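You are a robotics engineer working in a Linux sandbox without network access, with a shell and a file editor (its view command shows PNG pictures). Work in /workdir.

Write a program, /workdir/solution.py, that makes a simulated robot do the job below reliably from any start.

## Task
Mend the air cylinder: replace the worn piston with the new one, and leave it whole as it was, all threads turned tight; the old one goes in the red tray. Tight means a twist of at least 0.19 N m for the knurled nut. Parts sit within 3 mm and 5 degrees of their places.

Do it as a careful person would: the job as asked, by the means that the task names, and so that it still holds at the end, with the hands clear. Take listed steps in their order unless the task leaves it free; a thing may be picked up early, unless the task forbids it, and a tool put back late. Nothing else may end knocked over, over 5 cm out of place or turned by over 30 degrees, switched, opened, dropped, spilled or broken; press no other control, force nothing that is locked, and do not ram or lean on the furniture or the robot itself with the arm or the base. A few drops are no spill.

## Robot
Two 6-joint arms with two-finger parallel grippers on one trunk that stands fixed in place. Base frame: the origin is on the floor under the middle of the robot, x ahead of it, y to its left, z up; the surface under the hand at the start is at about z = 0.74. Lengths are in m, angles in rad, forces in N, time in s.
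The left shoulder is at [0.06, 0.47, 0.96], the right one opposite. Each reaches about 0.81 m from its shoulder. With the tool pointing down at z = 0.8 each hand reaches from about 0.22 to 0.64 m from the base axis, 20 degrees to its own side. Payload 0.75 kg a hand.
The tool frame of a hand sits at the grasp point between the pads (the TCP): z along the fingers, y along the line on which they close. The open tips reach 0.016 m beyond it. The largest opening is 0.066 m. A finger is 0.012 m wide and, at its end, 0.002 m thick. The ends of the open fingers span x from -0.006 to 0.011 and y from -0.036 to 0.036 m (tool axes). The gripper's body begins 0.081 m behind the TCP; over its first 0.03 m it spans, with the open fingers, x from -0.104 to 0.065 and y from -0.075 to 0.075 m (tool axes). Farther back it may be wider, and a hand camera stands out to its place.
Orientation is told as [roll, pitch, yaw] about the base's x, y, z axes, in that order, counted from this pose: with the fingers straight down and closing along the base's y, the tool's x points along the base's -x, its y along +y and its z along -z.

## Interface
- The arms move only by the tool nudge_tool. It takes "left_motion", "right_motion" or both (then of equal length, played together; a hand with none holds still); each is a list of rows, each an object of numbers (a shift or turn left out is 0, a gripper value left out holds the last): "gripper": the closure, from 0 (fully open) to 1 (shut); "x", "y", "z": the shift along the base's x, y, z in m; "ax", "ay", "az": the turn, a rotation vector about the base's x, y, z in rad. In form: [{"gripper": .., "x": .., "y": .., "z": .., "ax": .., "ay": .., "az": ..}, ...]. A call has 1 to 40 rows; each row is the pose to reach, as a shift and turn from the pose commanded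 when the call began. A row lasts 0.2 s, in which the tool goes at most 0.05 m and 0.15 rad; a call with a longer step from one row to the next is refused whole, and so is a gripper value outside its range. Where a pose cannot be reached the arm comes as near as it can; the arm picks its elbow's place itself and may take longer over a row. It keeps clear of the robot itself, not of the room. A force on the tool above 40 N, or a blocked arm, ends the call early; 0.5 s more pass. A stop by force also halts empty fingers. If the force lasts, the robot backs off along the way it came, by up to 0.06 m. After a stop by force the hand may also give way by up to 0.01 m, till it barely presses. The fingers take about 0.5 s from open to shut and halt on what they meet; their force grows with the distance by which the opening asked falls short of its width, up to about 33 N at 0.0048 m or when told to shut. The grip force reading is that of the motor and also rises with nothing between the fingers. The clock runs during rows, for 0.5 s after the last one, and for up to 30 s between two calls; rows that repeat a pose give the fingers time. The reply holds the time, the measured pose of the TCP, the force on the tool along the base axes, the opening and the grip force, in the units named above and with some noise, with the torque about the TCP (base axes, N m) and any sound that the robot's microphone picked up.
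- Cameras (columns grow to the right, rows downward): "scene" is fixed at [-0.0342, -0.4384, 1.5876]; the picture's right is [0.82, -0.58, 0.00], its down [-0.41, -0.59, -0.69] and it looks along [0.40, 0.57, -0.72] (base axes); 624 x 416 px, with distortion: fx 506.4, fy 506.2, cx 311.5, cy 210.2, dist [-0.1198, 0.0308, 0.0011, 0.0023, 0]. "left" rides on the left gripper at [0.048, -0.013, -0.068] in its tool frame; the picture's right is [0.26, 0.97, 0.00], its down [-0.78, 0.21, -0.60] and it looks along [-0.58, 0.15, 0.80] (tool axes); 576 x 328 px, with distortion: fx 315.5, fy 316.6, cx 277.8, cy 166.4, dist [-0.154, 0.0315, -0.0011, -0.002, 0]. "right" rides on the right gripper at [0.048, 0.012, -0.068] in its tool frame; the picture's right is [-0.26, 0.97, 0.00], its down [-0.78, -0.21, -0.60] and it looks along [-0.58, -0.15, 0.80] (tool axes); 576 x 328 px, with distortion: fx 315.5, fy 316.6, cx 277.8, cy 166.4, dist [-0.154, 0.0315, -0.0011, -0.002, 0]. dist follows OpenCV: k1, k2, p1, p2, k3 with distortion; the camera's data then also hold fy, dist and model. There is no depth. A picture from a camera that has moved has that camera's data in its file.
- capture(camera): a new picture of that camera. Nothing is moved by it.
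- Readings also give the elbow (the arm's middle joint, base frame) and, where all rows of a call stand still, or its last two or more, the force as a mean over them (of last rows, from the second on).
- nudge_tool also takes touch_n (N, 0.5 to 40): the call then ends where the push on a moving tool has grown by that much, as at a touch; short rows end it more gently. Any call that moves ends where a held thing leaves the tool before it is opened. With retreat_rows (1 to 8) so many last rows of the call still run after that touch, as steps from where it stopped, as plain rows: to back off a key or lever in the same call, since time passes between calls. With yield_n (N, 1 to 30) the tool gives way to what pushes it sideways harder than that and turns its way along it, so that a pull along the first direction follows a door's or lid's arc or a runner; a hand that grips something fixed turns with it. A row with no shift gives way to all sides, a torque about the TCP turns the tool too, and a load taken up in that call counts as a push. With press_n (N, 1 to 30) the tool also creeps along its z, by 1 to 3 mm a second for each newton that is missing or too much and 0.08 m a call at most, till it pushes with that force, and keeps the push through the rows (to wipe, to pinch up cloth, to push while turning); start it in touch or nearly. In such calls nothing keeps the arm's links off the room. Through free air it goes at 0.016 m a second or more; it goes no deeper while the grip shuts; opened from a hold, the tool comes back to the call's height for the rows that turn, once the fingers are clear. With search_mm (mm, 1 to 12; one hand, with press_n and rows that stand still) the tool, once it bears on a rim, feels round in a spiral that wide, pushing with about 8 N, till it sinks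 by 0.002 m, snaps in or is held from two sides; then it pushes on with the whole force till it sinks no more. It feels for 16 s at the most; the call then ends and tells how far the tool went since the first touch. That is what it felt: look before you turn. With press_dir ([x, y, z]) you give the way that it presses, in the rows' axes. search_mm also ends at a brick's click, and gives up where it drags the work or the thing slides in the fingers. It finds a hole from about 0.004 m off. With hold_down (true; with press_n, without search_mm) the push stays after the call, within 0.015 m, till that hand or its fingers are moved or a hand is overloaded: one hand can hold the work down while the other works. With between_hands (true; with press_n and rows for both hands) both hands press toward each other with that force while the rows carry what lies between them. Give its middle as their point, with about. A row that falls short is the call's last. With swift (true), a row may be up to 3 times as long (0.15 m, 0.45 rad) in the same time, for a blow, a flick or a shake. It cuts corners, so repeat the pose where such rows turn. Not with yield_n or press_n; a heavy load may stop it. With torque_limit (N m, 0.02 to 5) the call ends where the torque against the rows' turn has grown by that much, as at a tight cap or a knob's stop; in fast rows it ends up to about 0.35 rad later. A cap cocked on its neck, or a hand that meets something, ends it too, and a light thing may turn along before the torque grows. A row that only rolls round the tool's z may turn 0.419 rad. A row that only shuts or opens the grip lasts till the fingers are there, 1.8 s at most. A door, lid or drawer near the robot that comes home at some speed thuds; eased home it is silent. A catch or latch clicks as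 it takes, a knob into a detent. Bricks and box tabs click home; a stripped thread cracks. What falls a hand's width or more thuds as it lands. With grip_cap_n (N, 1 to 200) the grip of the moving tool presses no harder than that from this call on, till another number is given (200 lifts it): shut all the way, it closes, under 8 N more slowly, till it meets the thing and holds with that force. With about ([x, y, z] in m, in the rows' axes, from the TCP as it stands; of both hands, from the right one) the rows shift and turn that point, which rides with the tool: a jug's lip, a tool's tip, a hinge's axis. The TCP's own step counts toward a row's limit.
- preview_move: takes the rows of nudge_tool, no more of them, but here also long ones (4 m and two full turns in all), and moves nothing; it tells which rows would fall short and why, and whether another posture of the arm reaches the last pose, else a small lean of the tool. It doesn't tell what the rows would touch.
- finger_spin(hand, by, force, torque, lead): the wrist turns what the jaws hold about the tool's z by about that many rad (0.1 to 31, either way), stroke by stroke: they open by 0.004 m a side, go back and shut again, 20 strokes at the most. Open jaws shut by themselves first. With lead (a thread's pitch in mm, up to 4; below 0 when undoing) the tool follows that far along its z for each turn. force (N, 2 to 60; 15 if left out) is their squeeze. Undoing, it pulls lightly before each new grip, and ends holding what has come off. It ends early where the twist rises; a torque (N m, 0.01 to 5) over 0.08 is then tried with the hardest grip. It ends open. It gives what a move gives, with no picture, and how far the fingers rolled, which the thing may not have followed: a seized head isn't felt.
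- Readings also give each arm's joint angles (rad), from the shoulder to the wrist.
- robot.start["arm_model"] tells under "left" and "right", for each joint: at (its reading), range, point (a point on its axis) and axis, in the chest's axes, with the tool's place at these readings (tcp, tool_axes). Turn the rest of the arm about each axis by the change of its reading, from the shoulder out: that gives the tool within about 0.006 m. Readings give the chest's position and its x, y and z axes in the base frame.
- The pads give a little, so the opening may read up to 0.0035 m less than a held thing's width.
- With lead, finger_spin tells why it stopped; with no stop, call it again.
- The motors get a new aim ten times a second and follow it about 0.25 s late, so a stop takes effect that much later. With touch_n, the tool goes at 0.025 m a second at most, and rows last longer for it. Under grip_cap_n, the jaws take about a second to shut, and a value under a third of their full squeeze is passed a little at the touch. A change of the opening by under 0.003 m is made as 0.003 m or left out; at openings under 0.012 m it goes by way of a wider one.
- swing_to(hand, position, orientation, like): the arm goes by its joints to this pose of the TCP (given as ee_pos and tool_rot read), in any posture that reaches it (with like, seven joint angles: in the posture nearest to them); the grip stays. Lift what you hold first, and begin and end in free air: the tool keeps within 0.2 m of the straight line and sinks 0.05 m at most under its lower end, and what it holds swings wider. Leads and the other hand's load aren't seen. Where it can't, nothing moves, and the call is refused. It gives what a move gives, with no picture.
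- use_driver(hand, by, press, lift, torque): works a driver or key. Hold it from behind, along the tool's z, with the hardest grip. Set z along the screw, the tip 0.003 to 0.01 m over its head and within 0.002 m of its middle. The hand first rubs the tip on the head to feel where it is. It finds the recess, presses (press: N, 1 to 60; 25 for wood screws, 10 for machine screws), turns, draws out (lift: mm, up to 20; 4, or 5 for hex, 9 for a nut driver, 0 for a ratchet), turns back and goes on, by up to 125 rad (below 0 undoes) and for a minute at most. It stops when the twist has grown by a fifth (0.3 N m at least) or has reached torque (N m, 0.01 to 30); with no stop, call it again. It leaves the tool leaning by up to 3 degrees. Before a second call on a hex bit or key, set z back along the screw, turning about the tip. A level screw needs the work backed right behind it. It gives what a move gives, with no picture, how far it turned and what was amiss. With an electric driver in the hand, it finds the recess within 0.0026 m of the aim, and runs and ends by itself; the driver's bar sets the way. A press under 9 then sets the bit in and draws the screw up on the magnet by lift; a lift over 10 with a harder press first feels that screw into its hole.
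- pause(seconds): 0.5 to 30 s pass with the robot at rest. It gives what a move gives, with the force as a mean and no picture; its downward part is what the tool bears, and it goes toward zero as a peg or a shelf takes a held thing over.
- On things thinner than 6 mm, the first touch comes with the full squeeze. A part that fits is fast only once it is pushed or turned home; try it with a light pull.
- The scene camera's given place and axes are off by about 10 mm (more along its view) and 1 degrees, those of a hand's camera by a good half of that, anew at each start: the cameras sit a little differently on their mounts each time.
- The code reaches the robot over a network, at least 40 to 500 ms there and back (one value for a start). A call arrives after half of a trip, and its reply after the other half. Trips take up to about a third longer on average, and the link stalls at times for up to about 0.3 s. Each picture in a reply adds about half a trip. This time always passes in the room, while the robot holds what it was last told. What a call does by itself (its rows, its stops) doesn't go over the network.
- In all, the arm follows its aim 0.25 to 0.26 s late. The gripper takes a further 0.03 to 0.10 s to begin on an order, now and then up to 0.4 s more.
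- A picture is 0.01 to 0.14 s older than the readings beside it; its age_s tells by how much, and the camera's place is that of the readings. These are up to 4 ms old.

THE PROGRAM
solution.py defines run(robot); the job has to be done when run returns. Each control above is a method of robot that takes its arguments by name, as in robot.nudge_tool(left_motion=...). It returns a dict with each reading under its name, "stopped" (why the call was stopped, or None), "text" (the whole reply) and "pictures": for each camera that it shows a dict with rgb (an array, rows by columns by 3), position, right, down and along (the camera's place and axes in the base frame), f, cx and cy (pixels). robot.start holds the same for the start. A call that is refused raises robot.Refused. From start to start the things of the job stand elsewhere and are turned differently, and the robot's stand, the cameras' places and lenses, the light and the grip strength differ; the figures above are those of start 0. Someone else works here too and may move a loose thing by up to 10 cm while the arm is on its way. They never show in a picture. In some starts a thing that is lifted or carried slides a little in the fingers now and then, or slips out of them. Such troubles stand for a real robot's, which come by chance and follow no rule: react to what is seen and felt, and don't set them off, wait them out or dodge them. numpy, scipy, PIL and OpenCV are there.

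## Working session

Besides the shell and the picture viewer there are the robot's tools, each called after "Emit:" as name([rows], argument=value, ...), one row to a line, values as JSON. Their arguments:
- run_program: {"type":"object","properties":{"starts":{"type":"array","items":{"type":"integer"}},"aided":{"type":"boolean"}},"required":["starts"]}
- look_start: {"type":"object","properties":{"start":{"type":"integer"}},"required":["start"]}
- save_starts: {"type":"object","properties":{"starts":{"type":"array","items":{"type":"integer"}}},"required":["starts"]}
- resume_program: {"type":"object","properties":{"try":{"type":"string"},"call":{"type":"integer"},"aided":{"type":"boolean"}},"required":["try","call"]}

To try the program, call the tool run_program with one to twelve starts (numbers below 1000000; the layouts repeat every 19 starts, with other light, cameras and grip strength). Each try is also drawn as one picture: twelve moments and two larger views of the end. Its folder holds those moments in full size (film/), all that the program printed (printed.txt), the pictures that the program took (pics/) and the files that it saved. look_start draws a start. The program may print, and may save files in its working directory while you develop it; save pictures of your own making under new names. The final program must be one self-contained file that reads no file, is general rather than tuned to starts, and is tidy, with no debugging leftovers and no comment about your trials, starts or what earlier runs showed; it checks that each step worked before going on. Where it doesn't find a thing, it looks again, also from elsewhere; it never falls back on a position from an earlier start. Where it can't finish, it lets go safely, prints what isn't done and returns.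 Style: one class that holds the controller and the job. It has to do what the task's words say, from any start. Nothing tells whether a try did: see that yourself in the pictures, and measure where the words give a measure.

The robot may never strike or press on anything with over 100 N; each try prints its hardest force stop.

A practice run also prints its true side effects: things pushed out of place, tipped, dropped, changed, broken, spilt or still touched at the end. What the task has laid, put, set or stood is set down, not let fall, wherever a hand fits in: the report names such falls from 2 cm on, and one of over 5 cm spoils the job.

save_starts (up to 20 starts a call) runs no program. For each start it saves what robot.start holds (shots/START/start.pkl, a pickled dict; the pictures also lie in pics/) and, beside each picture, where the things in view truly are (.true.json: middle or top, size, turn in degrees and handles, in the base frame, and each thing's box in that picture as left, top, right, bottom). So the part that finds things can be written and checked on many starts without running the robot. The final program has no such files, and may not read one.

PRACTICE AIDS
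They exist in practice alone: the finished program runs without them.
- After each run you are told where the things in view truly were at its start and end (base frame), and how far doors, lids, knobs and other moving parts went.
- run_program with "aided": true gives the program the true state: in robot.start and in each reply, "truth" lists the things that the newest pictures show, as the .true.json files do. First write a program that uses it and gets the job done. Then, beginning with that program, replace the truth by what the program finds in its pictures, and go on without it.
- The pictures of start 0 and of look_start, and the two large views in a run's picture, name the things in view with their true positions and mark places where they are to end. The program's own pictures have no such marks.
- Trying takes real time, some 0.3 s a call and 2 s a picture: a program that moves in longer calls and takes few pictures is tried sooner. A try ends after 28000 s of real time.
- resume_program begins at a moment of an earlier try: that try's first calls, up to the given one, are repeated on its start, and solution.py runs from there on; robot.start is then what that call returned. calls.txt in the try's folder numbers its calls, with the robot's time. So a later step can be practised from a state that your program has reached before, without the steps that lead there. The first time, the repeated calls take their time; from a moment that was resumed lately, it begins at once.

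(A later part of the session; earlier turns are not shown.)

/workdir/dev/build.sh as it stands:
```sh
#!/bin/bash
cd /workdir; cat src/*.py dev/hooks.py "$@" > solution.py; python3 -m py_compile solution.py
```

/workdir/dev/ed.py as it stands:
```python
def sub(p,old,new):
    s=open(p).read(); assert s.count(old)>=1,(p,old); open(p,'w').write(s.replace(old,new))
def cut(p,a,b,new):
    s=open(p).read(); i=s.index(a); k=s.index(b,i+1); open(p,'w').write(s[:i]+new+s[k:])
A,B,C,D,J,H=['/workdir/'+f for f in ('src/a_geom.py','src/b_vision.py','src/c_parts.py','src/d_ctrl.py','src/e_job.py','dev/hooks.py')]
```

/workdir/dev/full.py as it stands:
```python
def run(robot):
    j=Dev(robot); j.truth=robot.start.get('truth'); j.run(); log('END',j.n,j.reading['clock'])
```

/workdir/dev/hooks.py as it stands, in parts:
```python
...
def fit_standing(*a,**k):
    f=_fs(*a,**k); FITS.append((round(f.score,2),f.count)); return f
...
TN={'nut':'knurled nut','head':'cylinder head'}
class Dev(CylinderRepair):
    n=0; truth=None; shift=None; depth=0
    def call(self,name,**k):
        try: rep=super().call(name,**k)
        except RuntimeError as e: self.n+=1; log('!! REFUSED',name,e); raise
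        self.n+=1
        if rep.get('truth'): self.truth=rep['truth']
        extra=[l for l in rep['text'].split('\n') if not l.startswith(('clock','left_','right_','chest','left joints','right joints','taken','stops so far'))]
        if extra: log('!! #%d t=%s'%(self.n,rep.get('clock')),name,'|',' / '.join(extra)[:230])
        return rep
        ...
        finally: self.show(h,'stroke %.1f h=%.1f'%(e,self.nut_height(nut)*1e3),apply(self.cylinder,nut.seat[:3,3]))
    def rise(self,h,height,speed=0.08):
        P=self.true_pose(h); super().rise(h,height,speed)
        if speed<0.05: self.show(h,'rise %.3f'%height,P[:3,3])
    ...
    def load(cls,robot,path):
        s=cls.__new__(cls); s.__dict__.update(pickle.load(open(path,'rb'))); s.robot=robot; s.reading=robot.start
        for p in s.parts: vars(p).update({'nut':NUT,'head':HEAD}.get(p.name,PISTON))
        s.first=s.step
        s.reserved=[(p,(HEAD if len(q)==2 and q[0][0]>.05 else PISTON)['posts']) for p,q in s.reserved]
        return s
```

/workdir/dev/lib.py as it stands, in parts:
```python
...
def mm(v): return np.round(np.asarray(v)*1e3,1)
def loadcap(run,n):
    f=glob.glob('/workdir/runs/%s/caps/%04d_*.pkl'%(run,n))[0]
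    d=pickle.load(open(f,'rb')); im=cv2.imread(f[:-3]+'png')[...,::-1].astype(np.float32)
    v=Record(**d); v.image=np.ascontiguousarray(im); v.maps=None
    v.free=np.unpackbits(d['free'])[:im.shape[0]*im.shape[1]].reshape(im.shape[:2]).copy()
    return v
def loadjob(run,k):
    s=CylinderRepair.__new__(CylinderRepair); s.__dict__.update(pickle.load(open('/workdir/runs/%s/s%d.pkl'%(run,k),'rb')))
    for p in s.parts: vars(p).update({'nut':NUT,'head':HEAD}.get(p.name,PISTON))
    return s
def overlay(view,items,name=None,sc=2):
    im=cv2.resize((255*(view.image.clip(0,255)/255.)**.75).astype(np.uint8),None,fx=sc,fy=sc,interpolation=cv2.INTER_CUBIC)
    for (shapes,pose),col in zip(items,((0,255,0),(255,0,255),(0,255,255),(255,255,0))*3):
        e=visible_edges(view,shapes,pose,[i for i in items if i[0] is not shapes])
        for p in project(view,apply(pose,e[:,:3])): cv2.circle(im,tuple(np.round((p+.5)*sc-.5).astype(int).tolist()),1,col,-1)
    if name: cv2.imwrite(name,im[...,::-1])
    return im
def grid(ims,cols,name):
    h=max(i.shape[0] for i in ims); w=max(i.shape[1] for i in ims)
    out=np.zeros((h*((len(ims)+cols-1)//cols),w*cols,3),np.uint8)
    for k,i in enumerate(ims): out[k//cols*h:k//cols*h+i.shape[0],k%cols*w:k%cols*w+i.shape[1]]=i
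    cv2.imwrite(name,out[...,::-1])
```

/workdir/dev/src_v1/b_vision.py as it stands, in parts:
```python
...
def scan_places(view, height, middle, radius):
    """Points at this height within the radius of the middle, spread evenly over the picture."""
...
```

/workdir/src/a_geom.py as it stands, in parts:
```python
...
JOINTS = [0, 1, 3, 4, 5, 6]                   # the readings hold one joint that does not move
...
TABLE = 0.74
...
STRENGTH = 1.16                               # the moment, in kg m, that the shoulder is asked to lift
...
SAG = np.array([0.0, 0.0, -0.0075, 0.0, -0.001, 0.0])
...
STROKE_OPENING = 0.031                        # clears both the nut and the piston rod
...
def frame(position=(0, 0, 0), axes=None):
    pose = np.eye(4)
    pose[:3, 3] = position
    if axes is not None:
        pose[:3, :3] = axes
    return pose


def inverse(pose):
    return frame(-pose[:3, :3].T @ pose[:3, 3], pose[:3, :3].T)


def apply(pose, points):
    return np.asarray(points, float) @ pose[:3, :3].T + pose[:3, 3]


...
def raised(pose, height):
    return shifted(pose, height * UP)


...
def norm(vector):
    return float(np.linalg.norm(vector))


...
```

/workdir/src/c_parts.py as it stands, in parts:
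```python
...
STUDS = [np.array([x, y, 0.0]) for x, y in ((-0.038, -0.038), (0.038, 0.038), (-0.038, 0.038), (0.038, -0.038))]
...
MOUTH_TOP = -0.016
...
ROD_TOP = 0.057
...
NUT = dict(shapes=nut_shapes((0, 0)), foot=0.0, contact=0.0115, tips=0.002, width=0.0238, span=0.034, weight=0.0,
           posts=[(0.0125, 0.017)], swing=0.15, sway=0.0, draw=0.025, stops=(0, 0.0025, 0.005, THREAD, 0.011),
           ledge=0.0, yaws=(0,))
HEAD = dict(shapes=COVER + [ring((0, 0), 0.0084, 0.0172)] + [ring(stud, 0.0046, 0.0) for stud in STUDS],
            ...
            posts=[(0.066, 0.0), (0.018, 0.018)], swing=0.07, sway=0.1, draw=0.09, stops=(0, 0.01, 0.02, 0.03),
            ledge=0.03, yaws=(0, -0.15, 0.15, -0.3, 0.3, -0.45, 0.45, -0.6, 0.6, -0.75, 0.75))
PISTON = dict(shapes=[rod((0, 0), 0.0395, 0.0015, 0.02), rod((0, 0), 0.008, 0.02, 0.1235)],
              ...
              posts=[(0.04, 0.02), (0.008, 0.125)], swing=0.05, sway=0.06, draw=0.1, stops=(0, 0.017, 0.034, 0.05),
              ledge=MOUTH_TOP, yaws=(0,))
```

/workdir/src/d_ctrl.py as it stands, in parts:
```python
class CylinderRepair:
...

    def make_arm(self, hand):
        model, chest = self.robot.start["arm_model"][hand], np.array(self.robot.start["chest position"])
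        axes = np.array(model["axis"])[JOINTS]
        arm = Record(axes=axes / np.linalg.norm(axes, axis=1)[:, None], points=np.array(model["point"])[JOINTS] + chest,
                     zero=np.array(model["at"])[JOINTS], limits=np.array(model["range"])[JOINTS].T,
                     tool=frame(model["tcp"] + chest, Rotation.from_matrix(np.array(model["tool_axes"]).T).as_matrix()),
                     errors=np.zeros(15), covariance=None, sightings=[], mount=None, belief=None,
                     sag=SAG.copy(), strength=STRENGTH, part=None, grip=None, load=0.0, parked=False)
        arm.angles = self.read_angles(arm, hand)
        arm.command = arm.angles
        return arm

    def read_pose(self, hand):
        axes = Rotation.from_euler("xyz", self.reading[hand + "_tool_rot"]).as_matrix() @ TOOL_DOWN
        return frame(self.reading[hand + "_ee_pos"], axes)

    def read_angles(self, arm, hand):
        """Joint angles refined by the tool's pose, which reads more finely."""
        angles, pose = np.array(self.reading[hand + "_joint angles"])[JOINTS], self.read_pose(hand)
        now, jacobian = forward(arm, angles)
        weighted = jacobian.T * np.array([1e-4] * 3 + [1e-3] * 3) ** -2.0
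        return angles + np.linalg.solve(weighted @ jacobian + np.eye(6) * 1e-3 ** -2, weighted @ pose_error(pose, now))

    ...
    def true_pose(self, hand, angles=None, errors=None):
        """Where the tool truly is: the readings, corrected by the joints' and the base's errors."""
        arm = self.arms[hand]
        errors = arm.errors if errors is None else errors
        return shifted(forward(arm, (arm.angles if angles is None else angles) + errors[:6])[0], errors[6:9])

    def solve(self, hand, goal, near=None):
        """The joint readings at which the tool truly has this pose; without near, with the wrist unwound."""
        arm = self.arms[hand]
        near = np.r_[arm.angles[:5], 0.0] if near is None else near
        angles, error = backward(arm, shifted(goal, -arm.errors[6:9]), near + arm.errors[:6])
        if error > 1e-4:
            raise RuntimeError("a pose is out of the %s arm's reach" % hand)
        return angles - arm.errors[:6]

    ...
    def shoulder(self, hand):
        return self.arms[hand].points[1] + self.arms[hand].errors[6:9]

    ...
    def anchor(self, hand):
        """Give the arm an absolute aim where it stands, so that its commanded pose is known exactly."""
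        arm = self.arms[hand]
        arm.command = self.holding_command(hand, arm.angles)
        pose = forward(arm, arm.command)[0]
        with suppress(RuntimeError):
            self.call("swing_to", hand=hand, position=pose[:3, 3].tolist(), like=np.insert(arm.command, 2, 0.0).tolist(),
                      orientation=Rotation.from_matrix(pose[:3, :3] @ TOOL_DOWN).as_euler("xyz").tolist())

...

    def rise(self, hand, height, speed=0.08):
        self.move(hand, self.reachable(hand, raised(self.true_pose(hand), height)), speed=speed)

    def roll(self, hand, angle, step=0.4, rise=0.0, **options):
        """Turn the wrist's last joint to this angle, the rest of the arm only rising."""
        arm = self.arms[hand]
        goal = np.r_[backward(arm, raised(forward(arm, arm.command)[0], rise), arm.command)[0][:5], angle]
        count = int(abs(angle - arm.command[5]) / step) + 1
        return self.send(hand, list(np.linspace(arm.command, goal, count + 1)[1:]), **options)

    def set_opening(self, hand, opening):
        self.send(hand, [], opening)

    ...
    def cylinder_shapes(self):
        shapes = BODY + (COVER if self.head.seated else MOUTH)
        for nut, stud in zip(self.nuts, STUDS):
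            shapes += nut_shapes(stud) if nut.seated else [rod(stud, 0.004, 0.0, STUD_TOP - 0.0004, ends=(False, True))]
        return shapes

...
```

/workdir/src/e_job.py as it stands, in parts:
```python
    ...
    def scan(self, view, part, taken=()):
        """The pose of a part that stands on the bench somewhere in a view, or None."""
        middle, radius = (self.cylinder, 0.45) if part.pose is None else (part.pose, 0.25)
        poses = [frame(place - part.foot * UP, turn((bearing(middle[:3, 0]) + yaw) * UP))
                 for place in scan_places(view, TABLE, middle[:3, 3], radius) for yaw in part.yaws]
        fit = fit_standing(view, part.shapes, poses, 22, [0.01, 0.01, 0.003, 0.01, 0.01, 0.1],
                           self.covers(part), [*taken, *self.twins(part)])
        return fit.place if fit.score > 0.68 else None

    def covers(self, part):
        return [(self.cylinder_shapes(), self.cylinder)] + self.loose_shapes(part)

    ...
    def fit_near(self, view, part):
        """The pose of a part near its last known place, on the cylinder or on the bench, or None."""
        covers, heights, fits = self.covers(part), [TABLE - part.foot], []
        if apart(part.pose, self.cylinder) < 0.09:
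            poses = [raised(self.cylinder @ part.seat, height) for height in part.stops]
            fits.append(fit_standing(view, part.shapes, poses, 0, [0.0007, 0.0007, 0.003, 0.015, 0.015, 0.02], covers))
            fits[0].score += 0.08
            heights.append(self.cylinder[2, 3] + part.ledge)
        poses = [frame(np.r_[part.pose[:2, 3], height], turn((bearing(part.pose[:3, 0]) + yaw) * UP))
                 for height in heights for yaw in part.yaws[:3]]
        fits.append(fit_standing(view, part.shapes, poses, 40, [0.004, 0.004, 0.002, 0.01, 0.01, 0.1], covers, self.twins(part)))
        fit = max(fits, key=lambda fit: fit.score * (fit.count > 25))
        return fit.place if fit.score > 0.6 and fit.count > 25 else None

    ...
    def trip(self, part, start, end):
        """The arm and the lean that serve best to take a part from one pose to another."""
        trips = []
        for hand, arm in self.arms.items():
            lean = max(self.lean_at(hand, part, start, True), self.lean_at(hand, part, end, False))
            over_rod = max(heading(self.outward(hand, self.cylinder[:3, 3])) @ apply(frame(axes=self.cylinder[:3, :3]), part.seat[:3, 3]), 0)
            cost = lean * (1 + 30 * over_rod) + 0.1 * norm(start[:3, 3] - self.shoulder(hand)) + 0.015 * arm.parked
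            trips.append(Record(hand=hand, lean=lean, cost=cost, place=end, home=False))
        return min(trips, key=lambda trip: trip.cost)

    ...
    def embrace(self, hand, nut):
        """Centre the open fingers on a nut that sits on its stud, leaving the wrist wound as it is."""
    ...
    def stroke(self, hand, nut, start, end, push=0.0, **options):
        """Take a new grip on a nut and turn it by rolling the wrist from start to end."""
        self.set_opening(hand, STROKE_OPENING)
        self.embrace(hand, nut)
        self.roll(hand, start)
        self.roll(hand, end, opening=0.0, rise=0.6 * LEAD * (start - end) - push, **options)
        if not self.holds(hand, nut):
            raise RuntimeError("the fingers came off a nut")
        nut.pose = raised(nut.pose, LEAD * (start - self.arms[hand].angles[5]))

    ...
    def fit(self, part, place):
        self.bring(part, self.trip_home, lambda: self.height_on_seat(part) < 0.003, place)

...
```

View /tmp/o.png

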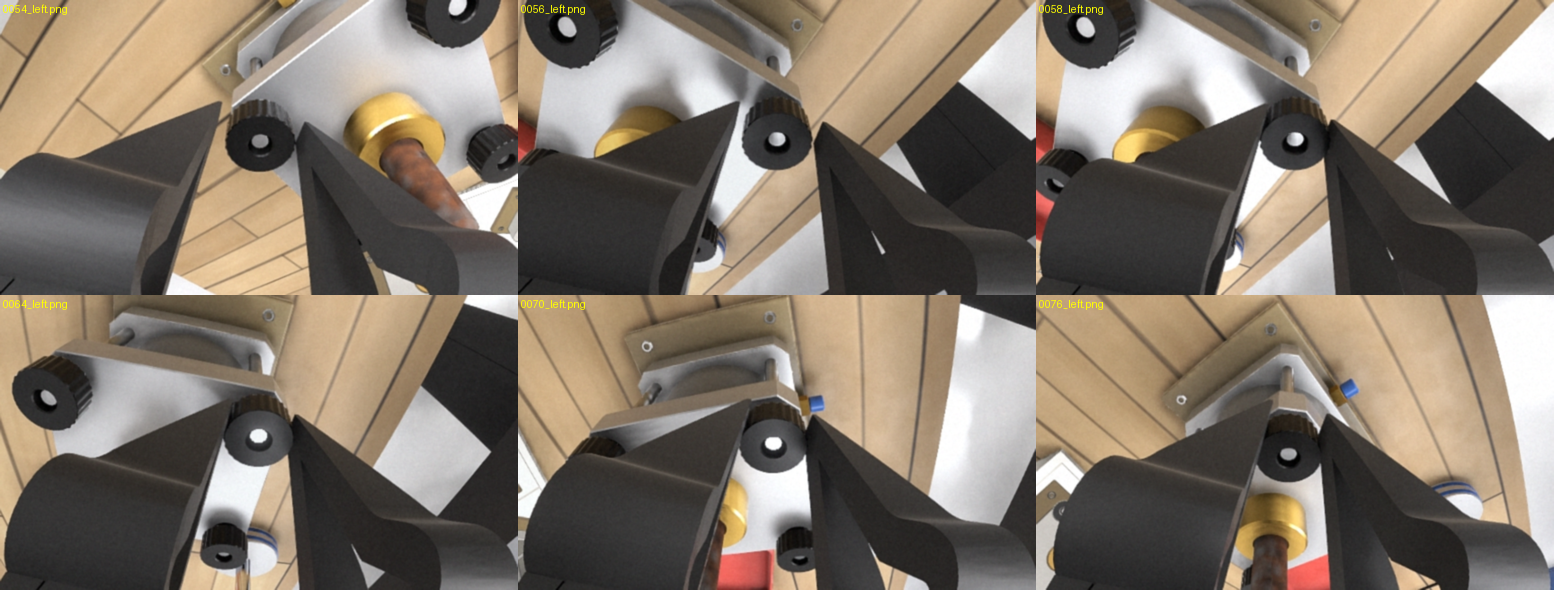

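```bash
cd /workdir; python3 - <<'E'
import pickle,numpy as np
s=pickle.load(open('shots/0/start.pkl','rb'))
for h in ('left','right'):
    m=s['arm_model'][h]; print(h); print(np.round(m['axis'],3)); print(np.round(m['tool_axes'],3)); print(m['at'],m['range'])
E
grep -v "sight\|stroke" runs/024_start18/dev.log | cut -c1-230 | sed -n 5,70p
```

```text
left
[[ 0.     0.    -1.   ]
 [ 0.626  0.78   0.   ]
 [ 0.     0.     0.   ]
 [ 0.626  0.78   0.   ]
 [-0.78   0.626 -0.014]
 [ 0.626  0.78  -0.   ]
 [ 0.013 -0.01   1.   ]]
[[-1.     0.001  0.013]
 [ 0.001  1.     0.01 ]
 [-0.013  0.01  -1.   ]]
[0.67597, -0.00768, 0.0, 1.56416, 0.00035, 1.60186, 0.67405] [[-3.05433, 3.05433], [-1.81514, 1.22173], [0.0, 0.0], [0.03491, 3.10669], [-3.05433, 3.05433], [-1.8326, 2.19911], [-3.05433, 3.05433]]
right
[[ 0.     0.     1.   ]
 [-0.804  0.594  0.   ]
 [ 0.     0.     0.   ]
 [-0.804  0.594  0.   ]
 [ 0.594  0.804 -0.021]
 [-0.804  0.594  0.   ]
 [-0.011 -0.014 -1.   ]]
[[-1.    -0.005  0.01 ]
 [-0.006  1.    -0.014]
 [-0.01  -0.014 -1.   ]]
[0.93445, 0.41347, 0.0, 1.17827, 0.00052, 1.56731, 0.92817] [[-3.05433, 3.05433], [-1.81514, 1.22173], [0.0, 0.0], [0.03491, 3.10669], [-3.05433, 3.05433], [-1.8326, 2.19911], [-3.05433, 3.05433]]
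 #47 scan scene new piston [(0.96, 234)] [148.4 -38.5 -98.9] err [ 1.3 -3.3 -0.4] tilt 0.2/0
== #47 t=103.6 taking off the nuts cpu 28
 #51 near nut [(0.87, 54), (0.87, 54)] [-38.3 -37.8   0. ] err [-0.3  0.2  0.5] tilt 0.2/0
 #51 located nut right lean 0.00 [-121.2  -40.9  -98. ]
  #76 r rise 0.015 pos -0.3 0.2 13.8 | tilt 0.01 q7 -2.90 | lag 0 -3 -5 -2 6 1 | F 0.5 0.3 -0.7 Mz -0.02 | open 0.0236 33.1
  #77 r rise 0.030 pos -0.3 -0.3 29.3 | tilt 0.01 q7 -2.90 | lag 0 -2 -4 0 2 0 | F 0.4 -0.1 -1.5 Mz 0.01 | open 0.0236 32.9
  #78 grip nut 0.67 41 13 contact [-0.  -0.2  7.4] axis [ 0.023 -0.009] at [-38.6 -37.7  51.9] err [-0.5  0.4  1.4] tilt 1.1/1 F [0.4, -0.1, -1.5]
 #78 set_down nut [-141.2  -70.9  -98. ]
  #83 grip nut 0.77 47 7 contact [-0.  -0.1  7.5] axis [ 0.013 -0.01 ] at [-141.4  -69.8  -61.6] err [-0.4  0.3  0.9] tilt 0.4/1 F [-0.6, -0.3, -0.4]
  #84 r release z=1.1 pos 299.9 -138.5 760.1 | tilt 0.02 q7 -0.49 | lag -3 7 7 2 -12 -2 | F -2.0 -2.1 7.3 Mz 0.03 | open 0.0236 33.1
 #88 near nut [(0.84, 51)] [-140.1  -68.3  -97.8] err [-0.1  1.6 -0.3] tilt 0.0/0
 #88 located nut right lean 0.00 [-141.1  -69.5  -96.9]
 #92 near nut [(0.9, 56), (0.9, 56)] [38.1 37.7 -0.3] err [ 0.1 -0.3  0.2] tilt 0.1/0
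 #92 located nut right lean 0.09 [-131.2  -10.9  -98. ]
!! #95 t=232.5 nudge_tool | stopped in row 8 (right hand): the arm was blocked (hand on something outside); the commanded pose is now the measured one
!! #100 t=244.5 nudge_tool | stopped in row 15 (right hand): the arm was blocked (hand on something outside); the commanded pose is now the measured one
!! #105 t=255.1 nudge_tool | stopped in row 9 (right hand): the force on the tool passed its limit at 55 N (the readings are from after the stop); the commanded pose is now the measured one
 #115 near nut [(0.9, 56), (0.9, 56)] [38.3 37.4  2.4] err [ 0.3 -0.6 -0.1] tilt 0.3/0
 #115 located nut right lean 0.09 [-131.2  -10.9  -98. ]
!! #118 t=279.7 nudge_tool | stopped in row 8 (right hand): the arm was blocked (hand on something outside); the commanded pose is now the measured one
!! #125 t=295.0 nudge_tool | stopped in row 15 (right hand): the arm was blocked (hand on something outside); the commanded pose is now the measured one
  #138 r rise 0.015 pos 0.4 0.3 20.8 | tilt 0.09 q7 -2.90 | lag 1 -3 31 -2 -24 1 | F -3.4 -5.1 -1.3 Mz 0.0 | open 0.0234 32.3
  #139 r rise 0.030 pos 0.2 0.5 28.5 | tilt 0.12 q7 -2.90 | lag 0 -4 -5 0 6 -1 | F 4.7 4.7 0.3 Mz 0.0 | open 0.0234 32.8
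  #140 grip nut 0.71 44 13 contact [ 0.3 -0.2  6.5] axis [ 0.033 -0.033] at [39.8 39.8 59.9] err [0.2 0.4 1.4] tilt 4.8/3 F [4.7, 4.7, 0.3]
 #140 set_down nut [-141.2   59.1  -98. ]
  #145 grip nut 0.79 48 7 contact [ 0.2 -0.2  6.7] axis [ 0.027 -0.039] at [-141.8   60.2  -61.2] err [0.2 0.2 1.3] tilt 0.5/2 F [1.0, 1.2, -0.5]
  #146 r release z=1.5 pos 299.9 -8.9 759.7 | tilt 0.05 q7 0.02 | lag 0 8 4 -3 -8 0 | F -0.7 -2.4 3.2 Mz -0.01 | open 0.0232 33.1
 #153 near nut [(0.68, 42)] [-141.4   60.5  -97.6] err [-0.4  0.5 -0.1] tilt 0.1/0
 #153 located nut right lean 0.00 [-141.2   59.7  -96.5]
 #158 near nut [(0.9, 56), (0.89, 55)] [-37.8  38.1   0.7] err [0.2 0.1 1.2] tilt 0.1/0
 #158 located nut right lean 0.00 [-131.2    9.1  -98. ]
  #180 r rise 0.015 pos -1.3 -1.0 2.5 | tilt 0.01 q7 -2.89 | lag -1 -16 -18 0 20 2 | F 4.4 3.7 -19.4 Mz 0.05 | open 0.0238 33.3
  #185 r rise 0.015 pos -0.8 -0.5 15.3 | tilt 0.01 q7 -2.90 | lag 0 3 -11 0 6 2 | F -1.2 -1.0 -1.6 Mz -0.02 | open 0.0238 33.5
  #186 r rise 0.030 pos -0.2 -0.9 30.0 | tilt 0.01 q7 -2.90 | lag 0 1 -9 0 3 1 | F -2.0 -1.9 -2.2 Mz 0.02 | open 0.0238 33.0
  #187 grip nut 0.71 44 13 contact [-0.5 -0.1  7.6] axis [-0.021 -0.009] at [-38.4  36.6  56.1] err [0.4 0.5 0.6] tilt 1.7/1 F [-2.0, -1.9, -2.2]
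 #187 set_down nut [-141.2  149.1  -98. ]
  #192 grip nut 0.77 48 7 contact [-0.6 -0.   7.8] axis [ 0.009 -0.007] at [-141.3  150.4  -59.6] err [0.6 1.1 0.9] tilt 2.0/1 F [-2.9, -4.4, -0.6]
!! RECOVER a pose is out of the right arm's reach | persist attempt put_aside set_down set_down move follow follow solve
  #193 r rise 0.020 pos 0.4 1.1 22.7 | tilt 0.03 q7 -0.01 | lag 1 2 -2 -3 4 0 | F 0.6 3.9 -0.5 Mz -0.01 | open 0.0238 32.6
  #194 grip nut 0.74 46 13 contact [-0.6 -0.   7.7] axis [-0.018 -0.005] at [-141.   151.4  -36.8] err [1.  0.3 0.7] tilt 0.9/2 F [0.6, 3.9, -0.5]
 #194 set_down nut [-141.2  149.1  -98. ]
  #196 grip nut 0.74 46 13 contact [-0.5 -0.   7.7] axis [ 0.013 -0.004] at [-142.1  148.   -64.7] err [0.8 0.8 0.8] tilt 1.5/1 F [-2.2, -2.4, -0.3]
  #199 r release z=2.2 pos 297.1 75.0 761.4 | tilt 0.01 q7 -0.01 | lag 0 -3 -1 0 -4 0 | F -1.4 -3.1 -1.0 Mz -0.02 | open 0.0238 33.2
 #203 near nut [(0.77, 48)] [-143.6  145.   -98.1] err [ 1.4  0.9 -0.6] tilt 0.1/0
 #203 located nut right lean 0.00 [-143.8  144.7  -95.8]
 #207 near nut [(0.9, 56), (0.9, 56)] [ 37.9 -38.4   0. ] err [-0.  -0.4  0.5] tilt 0.2/0
 #207 located nut right lean 0.00 [-131.2    9.1  -98. ]
  #233 r rise 0.015 pos -0.8 -0.9 12.8 | tilt 0.01 q7 -2.89 | lag 0 -6 -3 1 -3 2 | F -2.2 -1.1 -1.3 Mz 0.02 | open 0.0232 33.5
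  #234 r rise 0.030 pos -0.2 -0.3 27.7 | tilt 0.01 q7 -2.89 | lag 0 -6 -4 0 2 -1 | F -0.6 -1.1 -1.5 Mz 0.0 | open 0.0232 33.0
  #235 grip nut 0.61 37 13 contact [0.3 0.  6.1] axis [-0.087  0.003] at [ 38.2 -39.2  49.8] err [ 0.6 -0.5  1.2] tilt 4.5/1 F [-0.6, -1.1, -1.5]
 #235 set_down nut [-141.2 -150.9  -98. ]
  #240 grip nut 0.80 48 7 contact [ 0.2 -0.1  8.1] axis [-0.019  0.004] at [-139.9 -149.3  -64.5] err [-1.3  0.2  1. ] tilt 3.9/3 F [0.4, 0.2, 0.0]
  #241 r release z=0.8 pos 300.8 -219.2 760.5 | tilt 0.03 q7 -0.03 | lag 0 10 -1 0 -2 0 | F -2.8 -2.9 6.7 Mz -0.02 | open 0.0232 32.8
 #245 near nut [(0.81, 50)] [-140.5 -150.2  -97.9] err [-1.5  0.8 -0.4] tilt 0.1/0
 #245 located nut right lean 0.00 [-140.3 -150.   -97.2]
== #245 t=582.4 lifting off the head cpu 47
 #249 near head [(0.89, 144), (0.23, 40)] [-0.4 -0.2  0.4] err [ 0.6 -0.2  0.4] tilt 0.2/0
 #249 located head right lean 0.21 [  38.8 -160.9  -82. ]
  #252 r rise 0.090 pos 0.3 -0.0 87.0 | tilt 0.21 q7 -0.02 | lag 1 -8 -1 -2 1 2 | F 0.7 0.8 -6.0 Mz 0.03 | open 0.0349 33.0
  #253 grip head 0.87 145 7 contact [-0.5 -0.2  9.1] axis [-0.21  -0.004] at [ 0.1 -0.4 87.7] err [ 1.1 -0.4  0.7] tilt 0.4/0 F [0.7, 0.8, -6.0]
 #253 set_down head [  38.8 -160.9  -82. ]
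  #256 grip head 0.96 156 7 contact [-0.3 -0.1  8.7] axis [-0.214 -0.01 ] at [  39.5 -162.5  -46.1] err [-0.5 -0.5  0.9] tilt 0.5/0 F [-0.6, 0.0, -5.5]
  #257 r release z=1.0 pos 481.4 -230.4 776.5 | tilt 0.22 q7 -0.40 | lag 1 6 9 0 -3 -4 | F 1.6 0.0 -2.2 Mz 0.03 | open 0.0348 32.9
 #262 near head [(0.98, 201)] [  41.4 -159.7  -81.6] err [-0.6 -0.7  0.4] tilt 0.4/0
 #262 located head right lean 0.00 [  41.9 -159.7  -81. ]
== #262 t=619.8 putting the worn piston in the tray cpu 50
```

```bash
cd /workdir; awk '/#92 located/,/#140 grip/' runs/024_start18/dev.log | cut -c1-200; sed -n 92,128p runs/024_start18/calls.txt | tr '\n' ';'; echo; grep -v "sight" runs/024_start3/dev.log | cut -c1-200 | sed -n 6,50p
```

```text
 #92 located nut right lean 0.09 [-131.2  -10.9  -98. ]
!! #95 t=232.5 nudge_tool | stopped in row 8 (right hand): the arm was blocked (hand on something outside); the commanded pose is now the measured one
  #97 r stroke -2.9 h=1.2 pos -4.1 -3.4 24.5 | tilt 0.07 q7 -2.90 | lag -14 3 -4 -5 -5 -4 | F -5.5 -3.9 1.9 Mz -0.01 | open 0.0236 33.2
!! #100 t=244.5 nudge_tool | stopped in row 15 (right hand): the arm was blocked (hand on something outside); the commanded pose is now the measured one
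  #102 r stroke -2.9 h=2.3 pos -4.2 -3.3 24.3 | tilt 0.06 q7 -2.89 | lag -14 -1 3 -2 -12 -10 | F -2.9 -1.3 2.1 Mz -0.03 | open 0.0236 33.0
!! #105 t=255.1 nudge_tool | stopped in row 9 (right hand): the force on the tool passed its limit at 55 N (the readings are from after the stop); the commanded pose is now the measured one
  #107 r stroke -2.9 h=2.3 pos 1.1 -20.0 24.1 | tilt 0.02 q7 -2.89 | lag 11 2 -3 1 1 -7 | F -2.7 -3.3 -1.9 Mz -0.01 | open 0.0 25.7
!! RECOVER the fingers came off a nut | persist attempt pick unscrew stroke stroke
  #115 sight right False 0.83 39 -0.3 -0.2 -0.6 -1.1 1.2 1.7
 #115 near nut [(0.9, 56), (0.9, 56)] [38.3 37.4  2.4] err [ 0.3 -0.6 -0.1] tilt 0.3/0
 #115 located nut right lean 0.09 [-131.2  -10.9  -98. ]
!! #118 t=279.7 nudge_tool | stopped in row 8 (right hand): the arm was blocked (hand on something outside); the commanded pose is now the measured one
  #120 r stroke -2.9 h=3.5 pos -3.8 -3.0 25.4 | tilt 0.07 q7 -2.89 | lag -14 1 1 -4 -3 -10 | F -3.1 -1.2 -5.5 Mz -0.02 | open 0.0236 32.6
!! #125 t=295.0 nudge_tool | stopped in row 15 (right hand): the arm was blocked (hand on something outside); the commanded pose is now the measured one
  #127 r stroke -2.9 h=4.7 pos -2.8 -2.6 25.7 | tilt 0.07 q7 -2.89 | lag -11 2 -1 -4 -1 -10 | F -1.4 0.2 -2.7 Mz -0.02 | open 0.0236 33.2
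  #131 r stroke -2.9 h=5.8 pos -0.4 -0.5 23.9 | tilt 0.09 q7 -2.89 | lag 1 3 -6 -2 6 -10 | F 0.8 0.6 0.0 Mz 0.0 | open 0.0232 32.9
  #134 r stroke -2.9 h=7.0 pos 0.1 -0.3 27.4 | tilt 0.09 q7 -2.89 | lag 1 6 -2 0 4 -14 | F 0.9 1.0 -0.6 Mz -0.02 | open 0.0232 33.1
  #137 r stroke -2.9 h=7.5 pos -0.5 -0.2 28.5 | tilt 0.09 q7 -2.90 | lag 0 7 -3 0 2 0 | F 0.8 1.7 0.3 Mz -0.01 | open 0.0234 33.1
  #138 r rise 0.015 pos 0.4 0.3 20.8 | tilt 0.09 q7 -2.90 | lag 1 -3 31 -2 -24 1 | F -3.4 -5.1 -1.3 Mz 0.0 | open 0.0234 32.3
  #139 r rise 0.030 pos 0.2 0.5 28.5 | tilt 0.12 q7 -2.90 | lag 0 -4 -5 0 6 -1 | F 4.7 4.7 0.3 Mz 0.0 | open 0.0234 32.8
  #140 grip nut 0.71 44 13 contact [ 0.3 -0.2  6.5] axis [ 0.033 -0.033] at [39.8 39.8 59.9] err [0.2 0.4 1.4] tilt 4.8/3 F [4.7, 4.7, 0.3]
92 224.7 s capture;93 226.9 s nudge_tool;94 230.0 s nudge_tool;95 232.5 s nudge_tool;96 233.4 s swing_to;97 237.1 s nudge_tool;98 239.0 s nudge_tool;99 240.6 s nudge_tool;100 244.5 s nudge_tool;101 245.4 s swing_to;102 249.1 s nudge_tool;103 251.1 s nudge_tool;104 252.6 s nudge_tool;105 255.1 s nudge_tool;106 256.0 s swing_to;107 258.9 s nudge_tool;108 259.8 s swing_to;109 261.5 s nudge_tool;110 264.0 s nudge_tool;111 265.9 s nudge_tool;112 266.8 s swing_to;113 269.1 s nudge_tool;114 271.9 s nudge_tool;115 272.1 s capture;116 274.5 s nudge_tool;117 277.2 s nudge_tool;118 279.7 s nudge_tool;119 280.6 s swing_to;120 284.4 s nudge_tool;121 286.6 s nudge_tool;122 288.1 s nudge_tool;123 289.6 s nudge_tool;124 291.1 s nudge_tool;125 295.0 s nudge_tool;126 295.9 s swing_to;127 299.7 s nudge_tool;128 301.9 s nudge_tool;
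== #47 t=94.8 taking off the nuts cpu 21
 #50 near nut [(0.9, 56), (0.89, 55)] [-38.6 -37.7  -0.4] err [-0.6  0.3  0.1] tilt 0.0/0
 #50 located nut right lean 0.00 [-128.3   -8.6  -98. ]
  #54 r stroke -2.9 h=1.2 pos 0.1 0.3 24.5 | tilt 0.00 q7 -2.89 | lag 0 4 2 -2 1 -8 | F 0.4 1.6 3.0 Mz -0.01 | open 0.0237 33.1
  #57 r stroke -2.9 h=2.3 pos -0.4 -0.0 25.4 | tilt 0.00 q7 -2.89 | lag 0 3 4 -2 -4 -10 | F -1.9 -2.3 3.8 Mz -0.06 | open 0.0237 33.0
  #60 r stroke -2.9 h=3.5 pos -0.2 0.3 26.2 | tilt 0.00 q7 -2.89 | lag 0 5 1 -1 1 -8 | F -0.7 0.1 0.5 Mz -0.03 | open 0.0238 33.2
  #64 r stroke -2.9 h=4.6 pos -0.3 0.1 26.4 | tilt 0.00 q7 -2.89 | lag 0 7 4 -2 -6 -7 | F -0.8 -2.6 4.1 Mz -0.03 | open 0.0238 32.6
  #68 r stroke -2.9 h=5.8 pos -0.1 0.5 26.0 | tilt 0.00 q7 -2.89 | lag 0 6 4 -1 -4 -9 | F -1.7 -1.6 2.8 Mz -0.02 | open 0.0238 32.5
  #71 r stroke -2.9 h=6.9 pos -0.4 0.1 27.0 | tilt 0.00 q7 -2.89 | lag 0 7 2 -2 -5 -5 | F -1.6 -1.6 5.0 Mz 0.01 | open 0.0239 33.1
  #74 r stroke -2.9 h=7.5 pos -0.4 0.3 26.5 | tilt 0.00 q7 -2.89 | lag -1 5 1 1 -2 -9 | F -0.4 -1.4 2.7 Mz 0.0 | open 0.0239 33.3
  #75 r rise 0.015 pos 0.5 0.7 14.3 | tilt 0.00 q7 -2.89 | lag 0 -5 1 0 3 -1 | F 0.6 2.8 -1.5 Mz 0.02 | open 0.0239 32.5
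  #76 r rise 0.030 pos -0.5 -0.8 27.9 | tilt 0.00 q7 -2.89 | lag 0 -4 -5 0 0 -3 | F -1.2 -1.6 -1.4 Mz -0.01 | open 0.0239 33.0
  #77 grip nut 0.71 44 13 contact [ 0.5 -0.1  7.2] axis [ 0.01  -0.003] at [-38.5 -37.3  50. ] err [-0.5 -0.2  0.5] tilt 0.8/0 F [-1.2, -1.6, -1.4]
 #77 set_down nut [-138.3   71.4  -98. ]
  #82 grip nut 0.74 46 13 contact [ 0.5 -0.1  7.2] axis [ 0.018 -0.002] at [-140.4   71.2  -63.8] err [0.6 2.2 0.7] tilt 0.2/1 F [0.7, -1.4, -0.7]
  #83 r release z=2.3 pos 280.4 51.7 761.0 | tilt 0.01 q7 0.03 | lag 0 12 -4 -1 1 2 | F -3.1 -5.4 0.2 Mz 0.02 | open 0.0239 33.2
 #90 near nut [(0.73, 45)] [-138.    72.   -96.7] err [1.  2.  0.8] tilt 0.0/0
 #90 located nut right lean 0.00 [-138.    72.5  -95.7]
 #95 near nut [(0.87, 54), (0.85, 53)] [ 37.8 -38.5  -1.1] err [-0.2 -0.5 -0.6] tilt 0.2/0
 #95 located nut right lean 0.00 [  -8.3 -128.6  -98. ]
  #99 r stroke -2.9 h=1.2 pos -1.2 -0.4 20.2 | tilt 0.01 q7 -2.89 | lag -1 1 -6 1 5 -11 | F -0.1 -0.8 -1.7 Mz -0.06 | open 0.0239 32.4
  #102 r stroke -2.9 h=2.3 pos -0.1 0.2 24.9 | tilt 0.00 q7 -2.89 | lag 0 3 4 1 0 -13 | F -0.5 0.0 3.1 Mz 0.0 | open 0.0239 33.2
  #105 r stroke -2.9 h=3.5 pos -0.4 0.2 24.2 | tilt 0.00 q7 -2.89 | lag 0 3 -2 0 4 -13 | F 3.2 3.4 4.4 Mz -0.03 | open 0.0239 32.5
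  #108 r stroke -2.9 h=4.6 pos -0.3 -0.1 28.2 | tilt 0.00 q7 -2.89 | lag 0 6 3 0 -4 -8 | F 1.5 0.3 7.3 Mz -0.04 | open 0.0239 33.3
  #112 r stroke -2.9 h=5.8 pos -1.2 -0.3 18.6 | tilt 0.01 q7 -2.89 | lag -1 0 -10 -1 8 -9 | F -3.0 -2.8 -2.5 Mz -0.04 | open 0.0237 33.4
  #116 r stroke -2.9 h=6.9 pos -1.0 -0.2 24.5 | tilt 0.01 q7 -2.89 | lag -1 -8 12 -1 -13 -6 | F -6.0 -6.1 -0.2 Mz -0.06 | open 0.0237 33.0
  #119 r stroke -2.9 h=7.5 pos 0.4 0.3 23.3 | tilt 0.00 q7 -2.90 | lag 0 -4 -3 1 7 -4 | F -0.1 0.4 -1.4 Mz 0.0 | open 0.0235 32.5
  #120 r rise 0.015 pos 0.4 0.8 15.3 | tilt 0.01 q7 -2.90 | lag 0 -3 1 0 3 1 | F -1.0 0.0 -0.7 Mz 0.01 | open 0.0235 33.1
  #121 r rise 0.030 pos 1.1 0.8 29.4 | tilt 0.02 q7 -2.90 | lag 1 -3 4 -1 3 -1 | F 2.4 2.8 0.6 Mz 0.0 | open 0.0235 32.7
  #122 grip nut 0.66 41 13 contact [-0.7 -0.1  3.1] axis [-0.028  0.017] at [ 39.3 -36.2  53.3] err [-1.  -0.6 -0.2] tilt 3.1/1 F [2.4, 2.8, 0.6]
 #122 set_down nut [   1.7 -158.6  -98. ]
  #127 grip nut 0.84 52 7 contact [-0.7 -0.2  3.3] axis [0.    0.009] at [   1.8 -159.2  -63.4] err [-2.4  0.6 -0.9] tilt 1.7/2 F [0.0, 0.4, -0.2]
  #128 r release z=1.4 pos 419.2 -181.1 756.1 | tilt 0.01 q7 0.03 | lag 1 11 -3 0 -7 -8 | F -3.3 -2.9 6.3 Mz -0.04 | open 0.0235 33.0
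 #132 near nut [(0.89, 54)] [   1.8 -159.8  -99.3] err [-2.2  1.2 -1.8] tilt 0.1/0
 #132 located nut right lean 0.00 [   1.5 -159.4  -96.6]
 #140 near nut [(0.9, 56), (0.9, 56)] [38.4 37.8 -0.1] err [ 0.4 -0.2  0.4] tilt 0.1/0
 #140 located nut left lean 0.07 [-78.3 101.4 -98. ]
!! #144 t=331.7 nudge_tool | stopped in row 8 (left hand): the held thing left the tool; the commanded pose is now the measured one
  #145 l stroke -2.9 h=0.0 pos -18.5 -6.8 22.1 | tilt 0.04 q7 0.76 | lag -2 1 -9 0 8 0 | F 4.5 -5.6 0.5 Mz 0.03 | open 0.0 25.8
!! RECOVER the fingers came off a nut | persist attempt pick unscrew stroke stroke
 #150 near nut [(0.92, 57), (0.9, 56)] [38.3 37.8  0. ] err [ 0.3 -0.2  0.5] tilt 0.1/0
 #150 located nut left lean 0.07 [-78.3 101.4 -98. ]
!! #155 t=353.5 nudge_tool | stopped in row 8 (left hand): the held thing left the tool; the commanded pose is now the measured one
  #156 l stroke -2.9 h=0.0 pos -18.3 2.1 25.7 | tilt 0.01 q7 0.31 | lag 0 0 1 0 -4 0 | F -3.4 2.6 -0.9 Mz 0.02 | open 0.0 26.1
!! RECOVER the fingers came off a nut | persist attempt pick unscrew stroke stroke
```

```bash
cd /workdir; awk '/putting the worn/,0' runs/024_start18/dev.log | cut -c1-220 | head -14; cat > /tmp/t.py <<'E'
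exec(open('/workdir/dev/lib.py').read())
import re
run='024_start18'; j=loadjob(run,3)
n=int(re.search(r'#(\d+) near worn',open('runs/%s/dev.log'%run).read()).group(1))
v=loadcap(run,n); ims=[]
for h in (0,.017,.034,.05):
    f=fit_standing(v,j.worn.shapes,[raised(j.cylinder@j.worn.seat,h)],0,[0.0007, 0.0007, 0.003, 0.015, 0.015, 0.02],j.covers(j.worn))
    print(h,f.score,f.count,mm(f.place[:3,3]-(j.cylinder@j.worn.seat)[:3,3]))
    if h in(0,.034): ims.append(overlay(v,[(j.worn.shapes,f.pose),(j.cylinder_shapes(),inverse(v.pose)@j.cylinder)],sc=1.5))
grid(ims,2,'/tmp/o.png')
E
python3 /tmp/t.py
```

```text
== #262 t=619.8 putting the worn piston in the tray cpu 50
  #266 sight right True 0.81 343 0.5 0.1 -0.4 -0.6 6.7 4.8
 #266 near worn piston [(0.76, 136), (0.47, 102)] [ -0.6  -0.8 -35.7] err [ 0.4 -0.6 32.8] tilt 0.2/0
  #268 sight right True 0.81 318 -0.1 -0.2 -0.0 2.1 5.1 0.6
 #268 near worn piston [(0.76, 127), (0.6, 110)] [ -0.6  -0.6 -35.8] err [ 0.1 -0.6 32.7] tilt 0.3/0
 #268 located worn piston right lean 0.11 [-71.2 119.1 -98. ]
  #271 r rise 0.068 pos 1.2 -0.2 67.9 | tilt 0.11 q7 -0.02 | lag 1 -3 1 2 2 0 | F 1.4 1.5 -4.6 Mz 0.01 | open 0.0154 32.2
  #272 grip worn piston 0.54 69 13 contact [0.3 0.5 4.3] axis [-0.058  0.022] at [ 4.9  1.6 32.1] err [ 0.7  0.4 31.5] tilt 3.1/1 F [1.4, 1.5, -4.6]
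 #272 set_down worn piston [-71.2 119.1 -98. ]
!! #275 t=647.8 nudge_tool | stopped in row 7 (right hand): the held thing left the tool; the commanded pose is now the measured one
!! RECOVER the worn piston slipped out of the fingers | persist attempt put_aside set_down set_down travel cross move follow follow send
 #285 near worn piston [(0.2, 44)] None NONE err [-47.6 164.4 111.5] tilt 10.2/71
 #285 scan left worn piston [(0.51, 98)] None 
 #289 scan left worn piston [(0.7, 14)] [-61.1 -90.3 -97.8] err [-43.1 -45.3 -34.3] tilt 0.0/71
0 0.8636363636363636 57 [-0.3  0.2  0. ]
0.017 0.5921052631578947 45 [-0.2  0.1 16.7]
0.034 0.7752808988764045 138 [-0.6 -0.8 32.2]
0.05 0.46788990825688076 102 [-0.5 -0.6 50.4]
```

View /tmp/o.png

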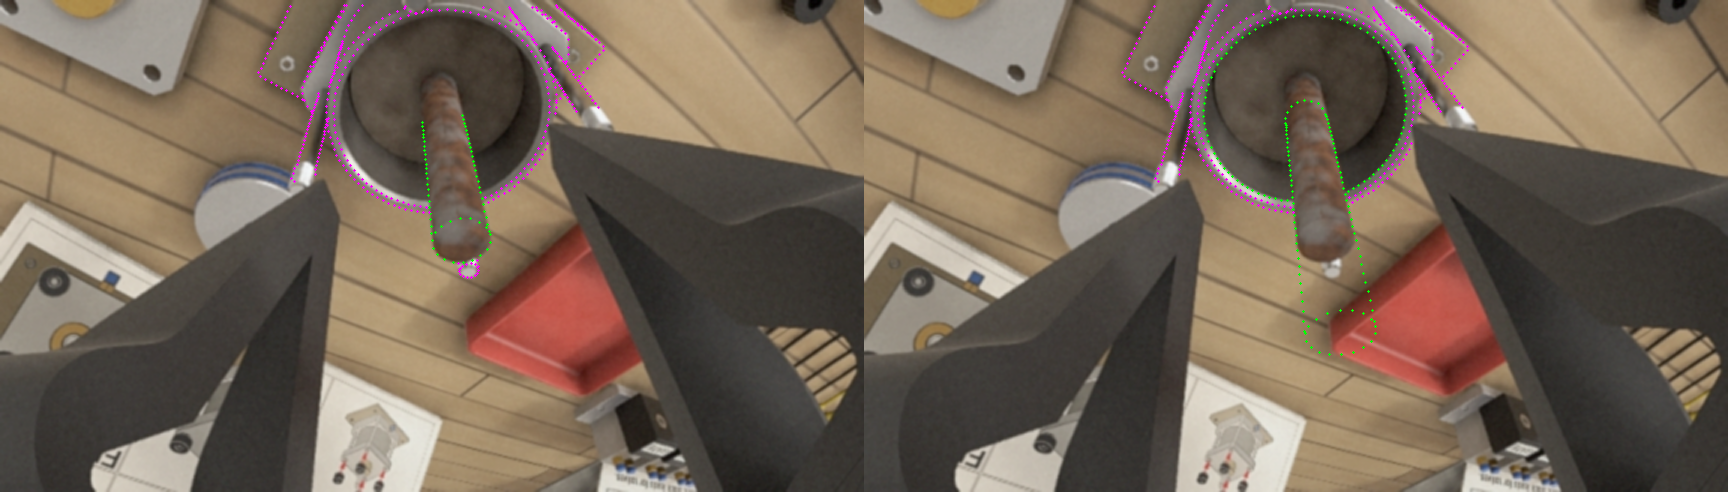

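```bash
cd /workdir; cp -r src dev/src_v2; cat > /tmp/e.py <<'E'
exec(open('/workdir/dev/ed.py').read())
cut(D,'    def make_arm(self, hand):','    def read_pose(','''    def make_arm(self, hand):
        """The arm's model, with the wrist's roll counted about the tool's z, so that it tightens on either arm."""
        model, chest = self.robot.start["arm_model"][hand], np.array(self.robot.start["chest position"])
        axes = np.array(model["axis"])[JOINTS]
        tool = frame(model["tcp"] + chest, Rotation.from_matrix(np.array(model["tool_axes"]).T).as_matrix())
        signs = np.r_[np.ones(5), np.sign(axes[5] @ tool[:3, 2])]
        arm = Record(axes=axes * (signs / np.linalg.norm(axes, axis=1))[:, None], signs=signs, tool=tool,
                     points=np.array(model["point"])[JOINTS] + chest, zero=np.array(model["at"])[JOINTS] * signs,
                     limits=np.array(model["range"])[JOINTS].T,
                     errors=np.zeros(15), covariance=None, sightings=[], mount=None, belief=None,
                     sag=SAG.copy(), strength=STRENGTH, part=None, grip=None, load=0.0, parked=False)
        arm.command = arm.angles = self.read_angles(arm, hand)
        return arm

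''')
sub(D,'np.array(self.reading[hand + "_joint angles"])[JOINTS], self','np.array(self.reading[hand + "_joint angles"])[JOINTS] * arm.signs, self')
sub(D,'like=np.insert(arm.command, 2, 0.0).tolist()','like=np.insert(arm.command * arm.signs, 2, 0.0).tolist()')
sub(D,'if error > 1e-4:','if error > 1e-3:')
sub(D,'def rise(self, hand, height, speed=0.08):','def rise(self, hand, height, speed=0.08, **options):')
sub(D,'raised(self.true_pose(hand), height)), speed=speed)','raised(self.true_pose(hand), height)), speed=speed, **options)')
sub(H,'def rise(self,h,height,speed=0.08):','def rise(self,h,height,speed=0.08,**o):')
sub(H,'super().rise(h,height,speed)','super().rise(h,height,speed,**o)')
sub(J,'''        self.set_opening(hand, STROKE_OPENING)
        self.embrace(hand, nut)
        self.roll(hand, start)
''','''        shank = apply(inverse(self.cylinder) @ self.true_pose(hand), (0, 0, -0.034))
        if norm(shank[:2]) < norm(STUDS[0]) - 0.0012 and shank[2] < ROD_TOP + 0.012:
            self.rise(hand, 0.015, opening=STROKE_OPENING)
        self.roll(hand, start, opening=STROKE_OPENING)
        self.embrace(hand, nut)
''')
sub(J,'''        """Take a new grip on a nut and turn it by rolling the wrist from start to end."""''','''        """Take a new grip on a nut and roll the wrist from start to end; fingers that lean toward the rod wind back higher up."""''')
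sub(J,'''            poses = [raised(self.cylinder @ part.seat, height) for height in part.stops]
            fits.append(fit_standing(view, part.shapes, poses, 0, [0.0007, 0.0007, 0.003, 0.015, 0.015, 0.02], covers))
            fits[0].score += 0.08
''','''            for height in part.stops:
                fits.append(fit_standing(view, part.shapes[part.sunk:], [raised(self.cylinder @ part.seat, height)], 0,
                                         [0.0007, 0.0007, 0.003, 0.015, 0.015, 0.02], covers))
                fits[-1].score += 0.08
''')
sub(C,'ledge=0.0, yaws=(0,))','ledge=0.0, sunk=0, yaws=(0,))')
sub(C,'ledge=0.03, yaws','ledge=0.03, sunk=0, yaws')
sub(C,'ledge=MOUTH_TOP, yaws','ledge=MOUTH_TOP, sunk=1, yaws')
sub(C,'swing=0.15, sway=0.0, draw=0.025','swing=0.15, sway=0.0, draw=0.012')
sub(J,'''for place in scan_places(view, TABLE, middle[:3, 3], radius) for yaw in part.yaws]''','''for place in scan_places(view, TABLE, middle[:3, 3], radius) if place[0] < self.cylinder[0, 3] + 0.2
                 for yaw in part.yaws]''')
sub(J,'return fit.place if fit.score > 0.68 else None','return fit.place if fit.score > 0.68 and fit.count > 30 and fit.place[0, 3] < self.cylinder[0, 3] + 0.2 else None')
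sub(J,'''+ 0.1 * norm(start[:3, 3] - self.shoulder(hand)) + 0.015 * arm.parked''','''+ 0.1 * norm(start[:3, 3] - self.shoulder(hand)) + 0.015 * arm.parked
            cost += 0.5 * max(norm(end[:2, 3] - self.shoulder(hand)[:2]) - 0.56, 0)''')
sub(H,'class Dev(CylinderRepair):','TRIES=4\nclass Dev(CylinderRepair):')
E
python3 /tmp/e.py; dev/build.sh dev/full.py; (for i in $(seq 1 12); do sleep 20; top -bn1 | head -12 | tail -6; done > /tmp/top.txt 2>&1 &)
```

```text
(no output)
```

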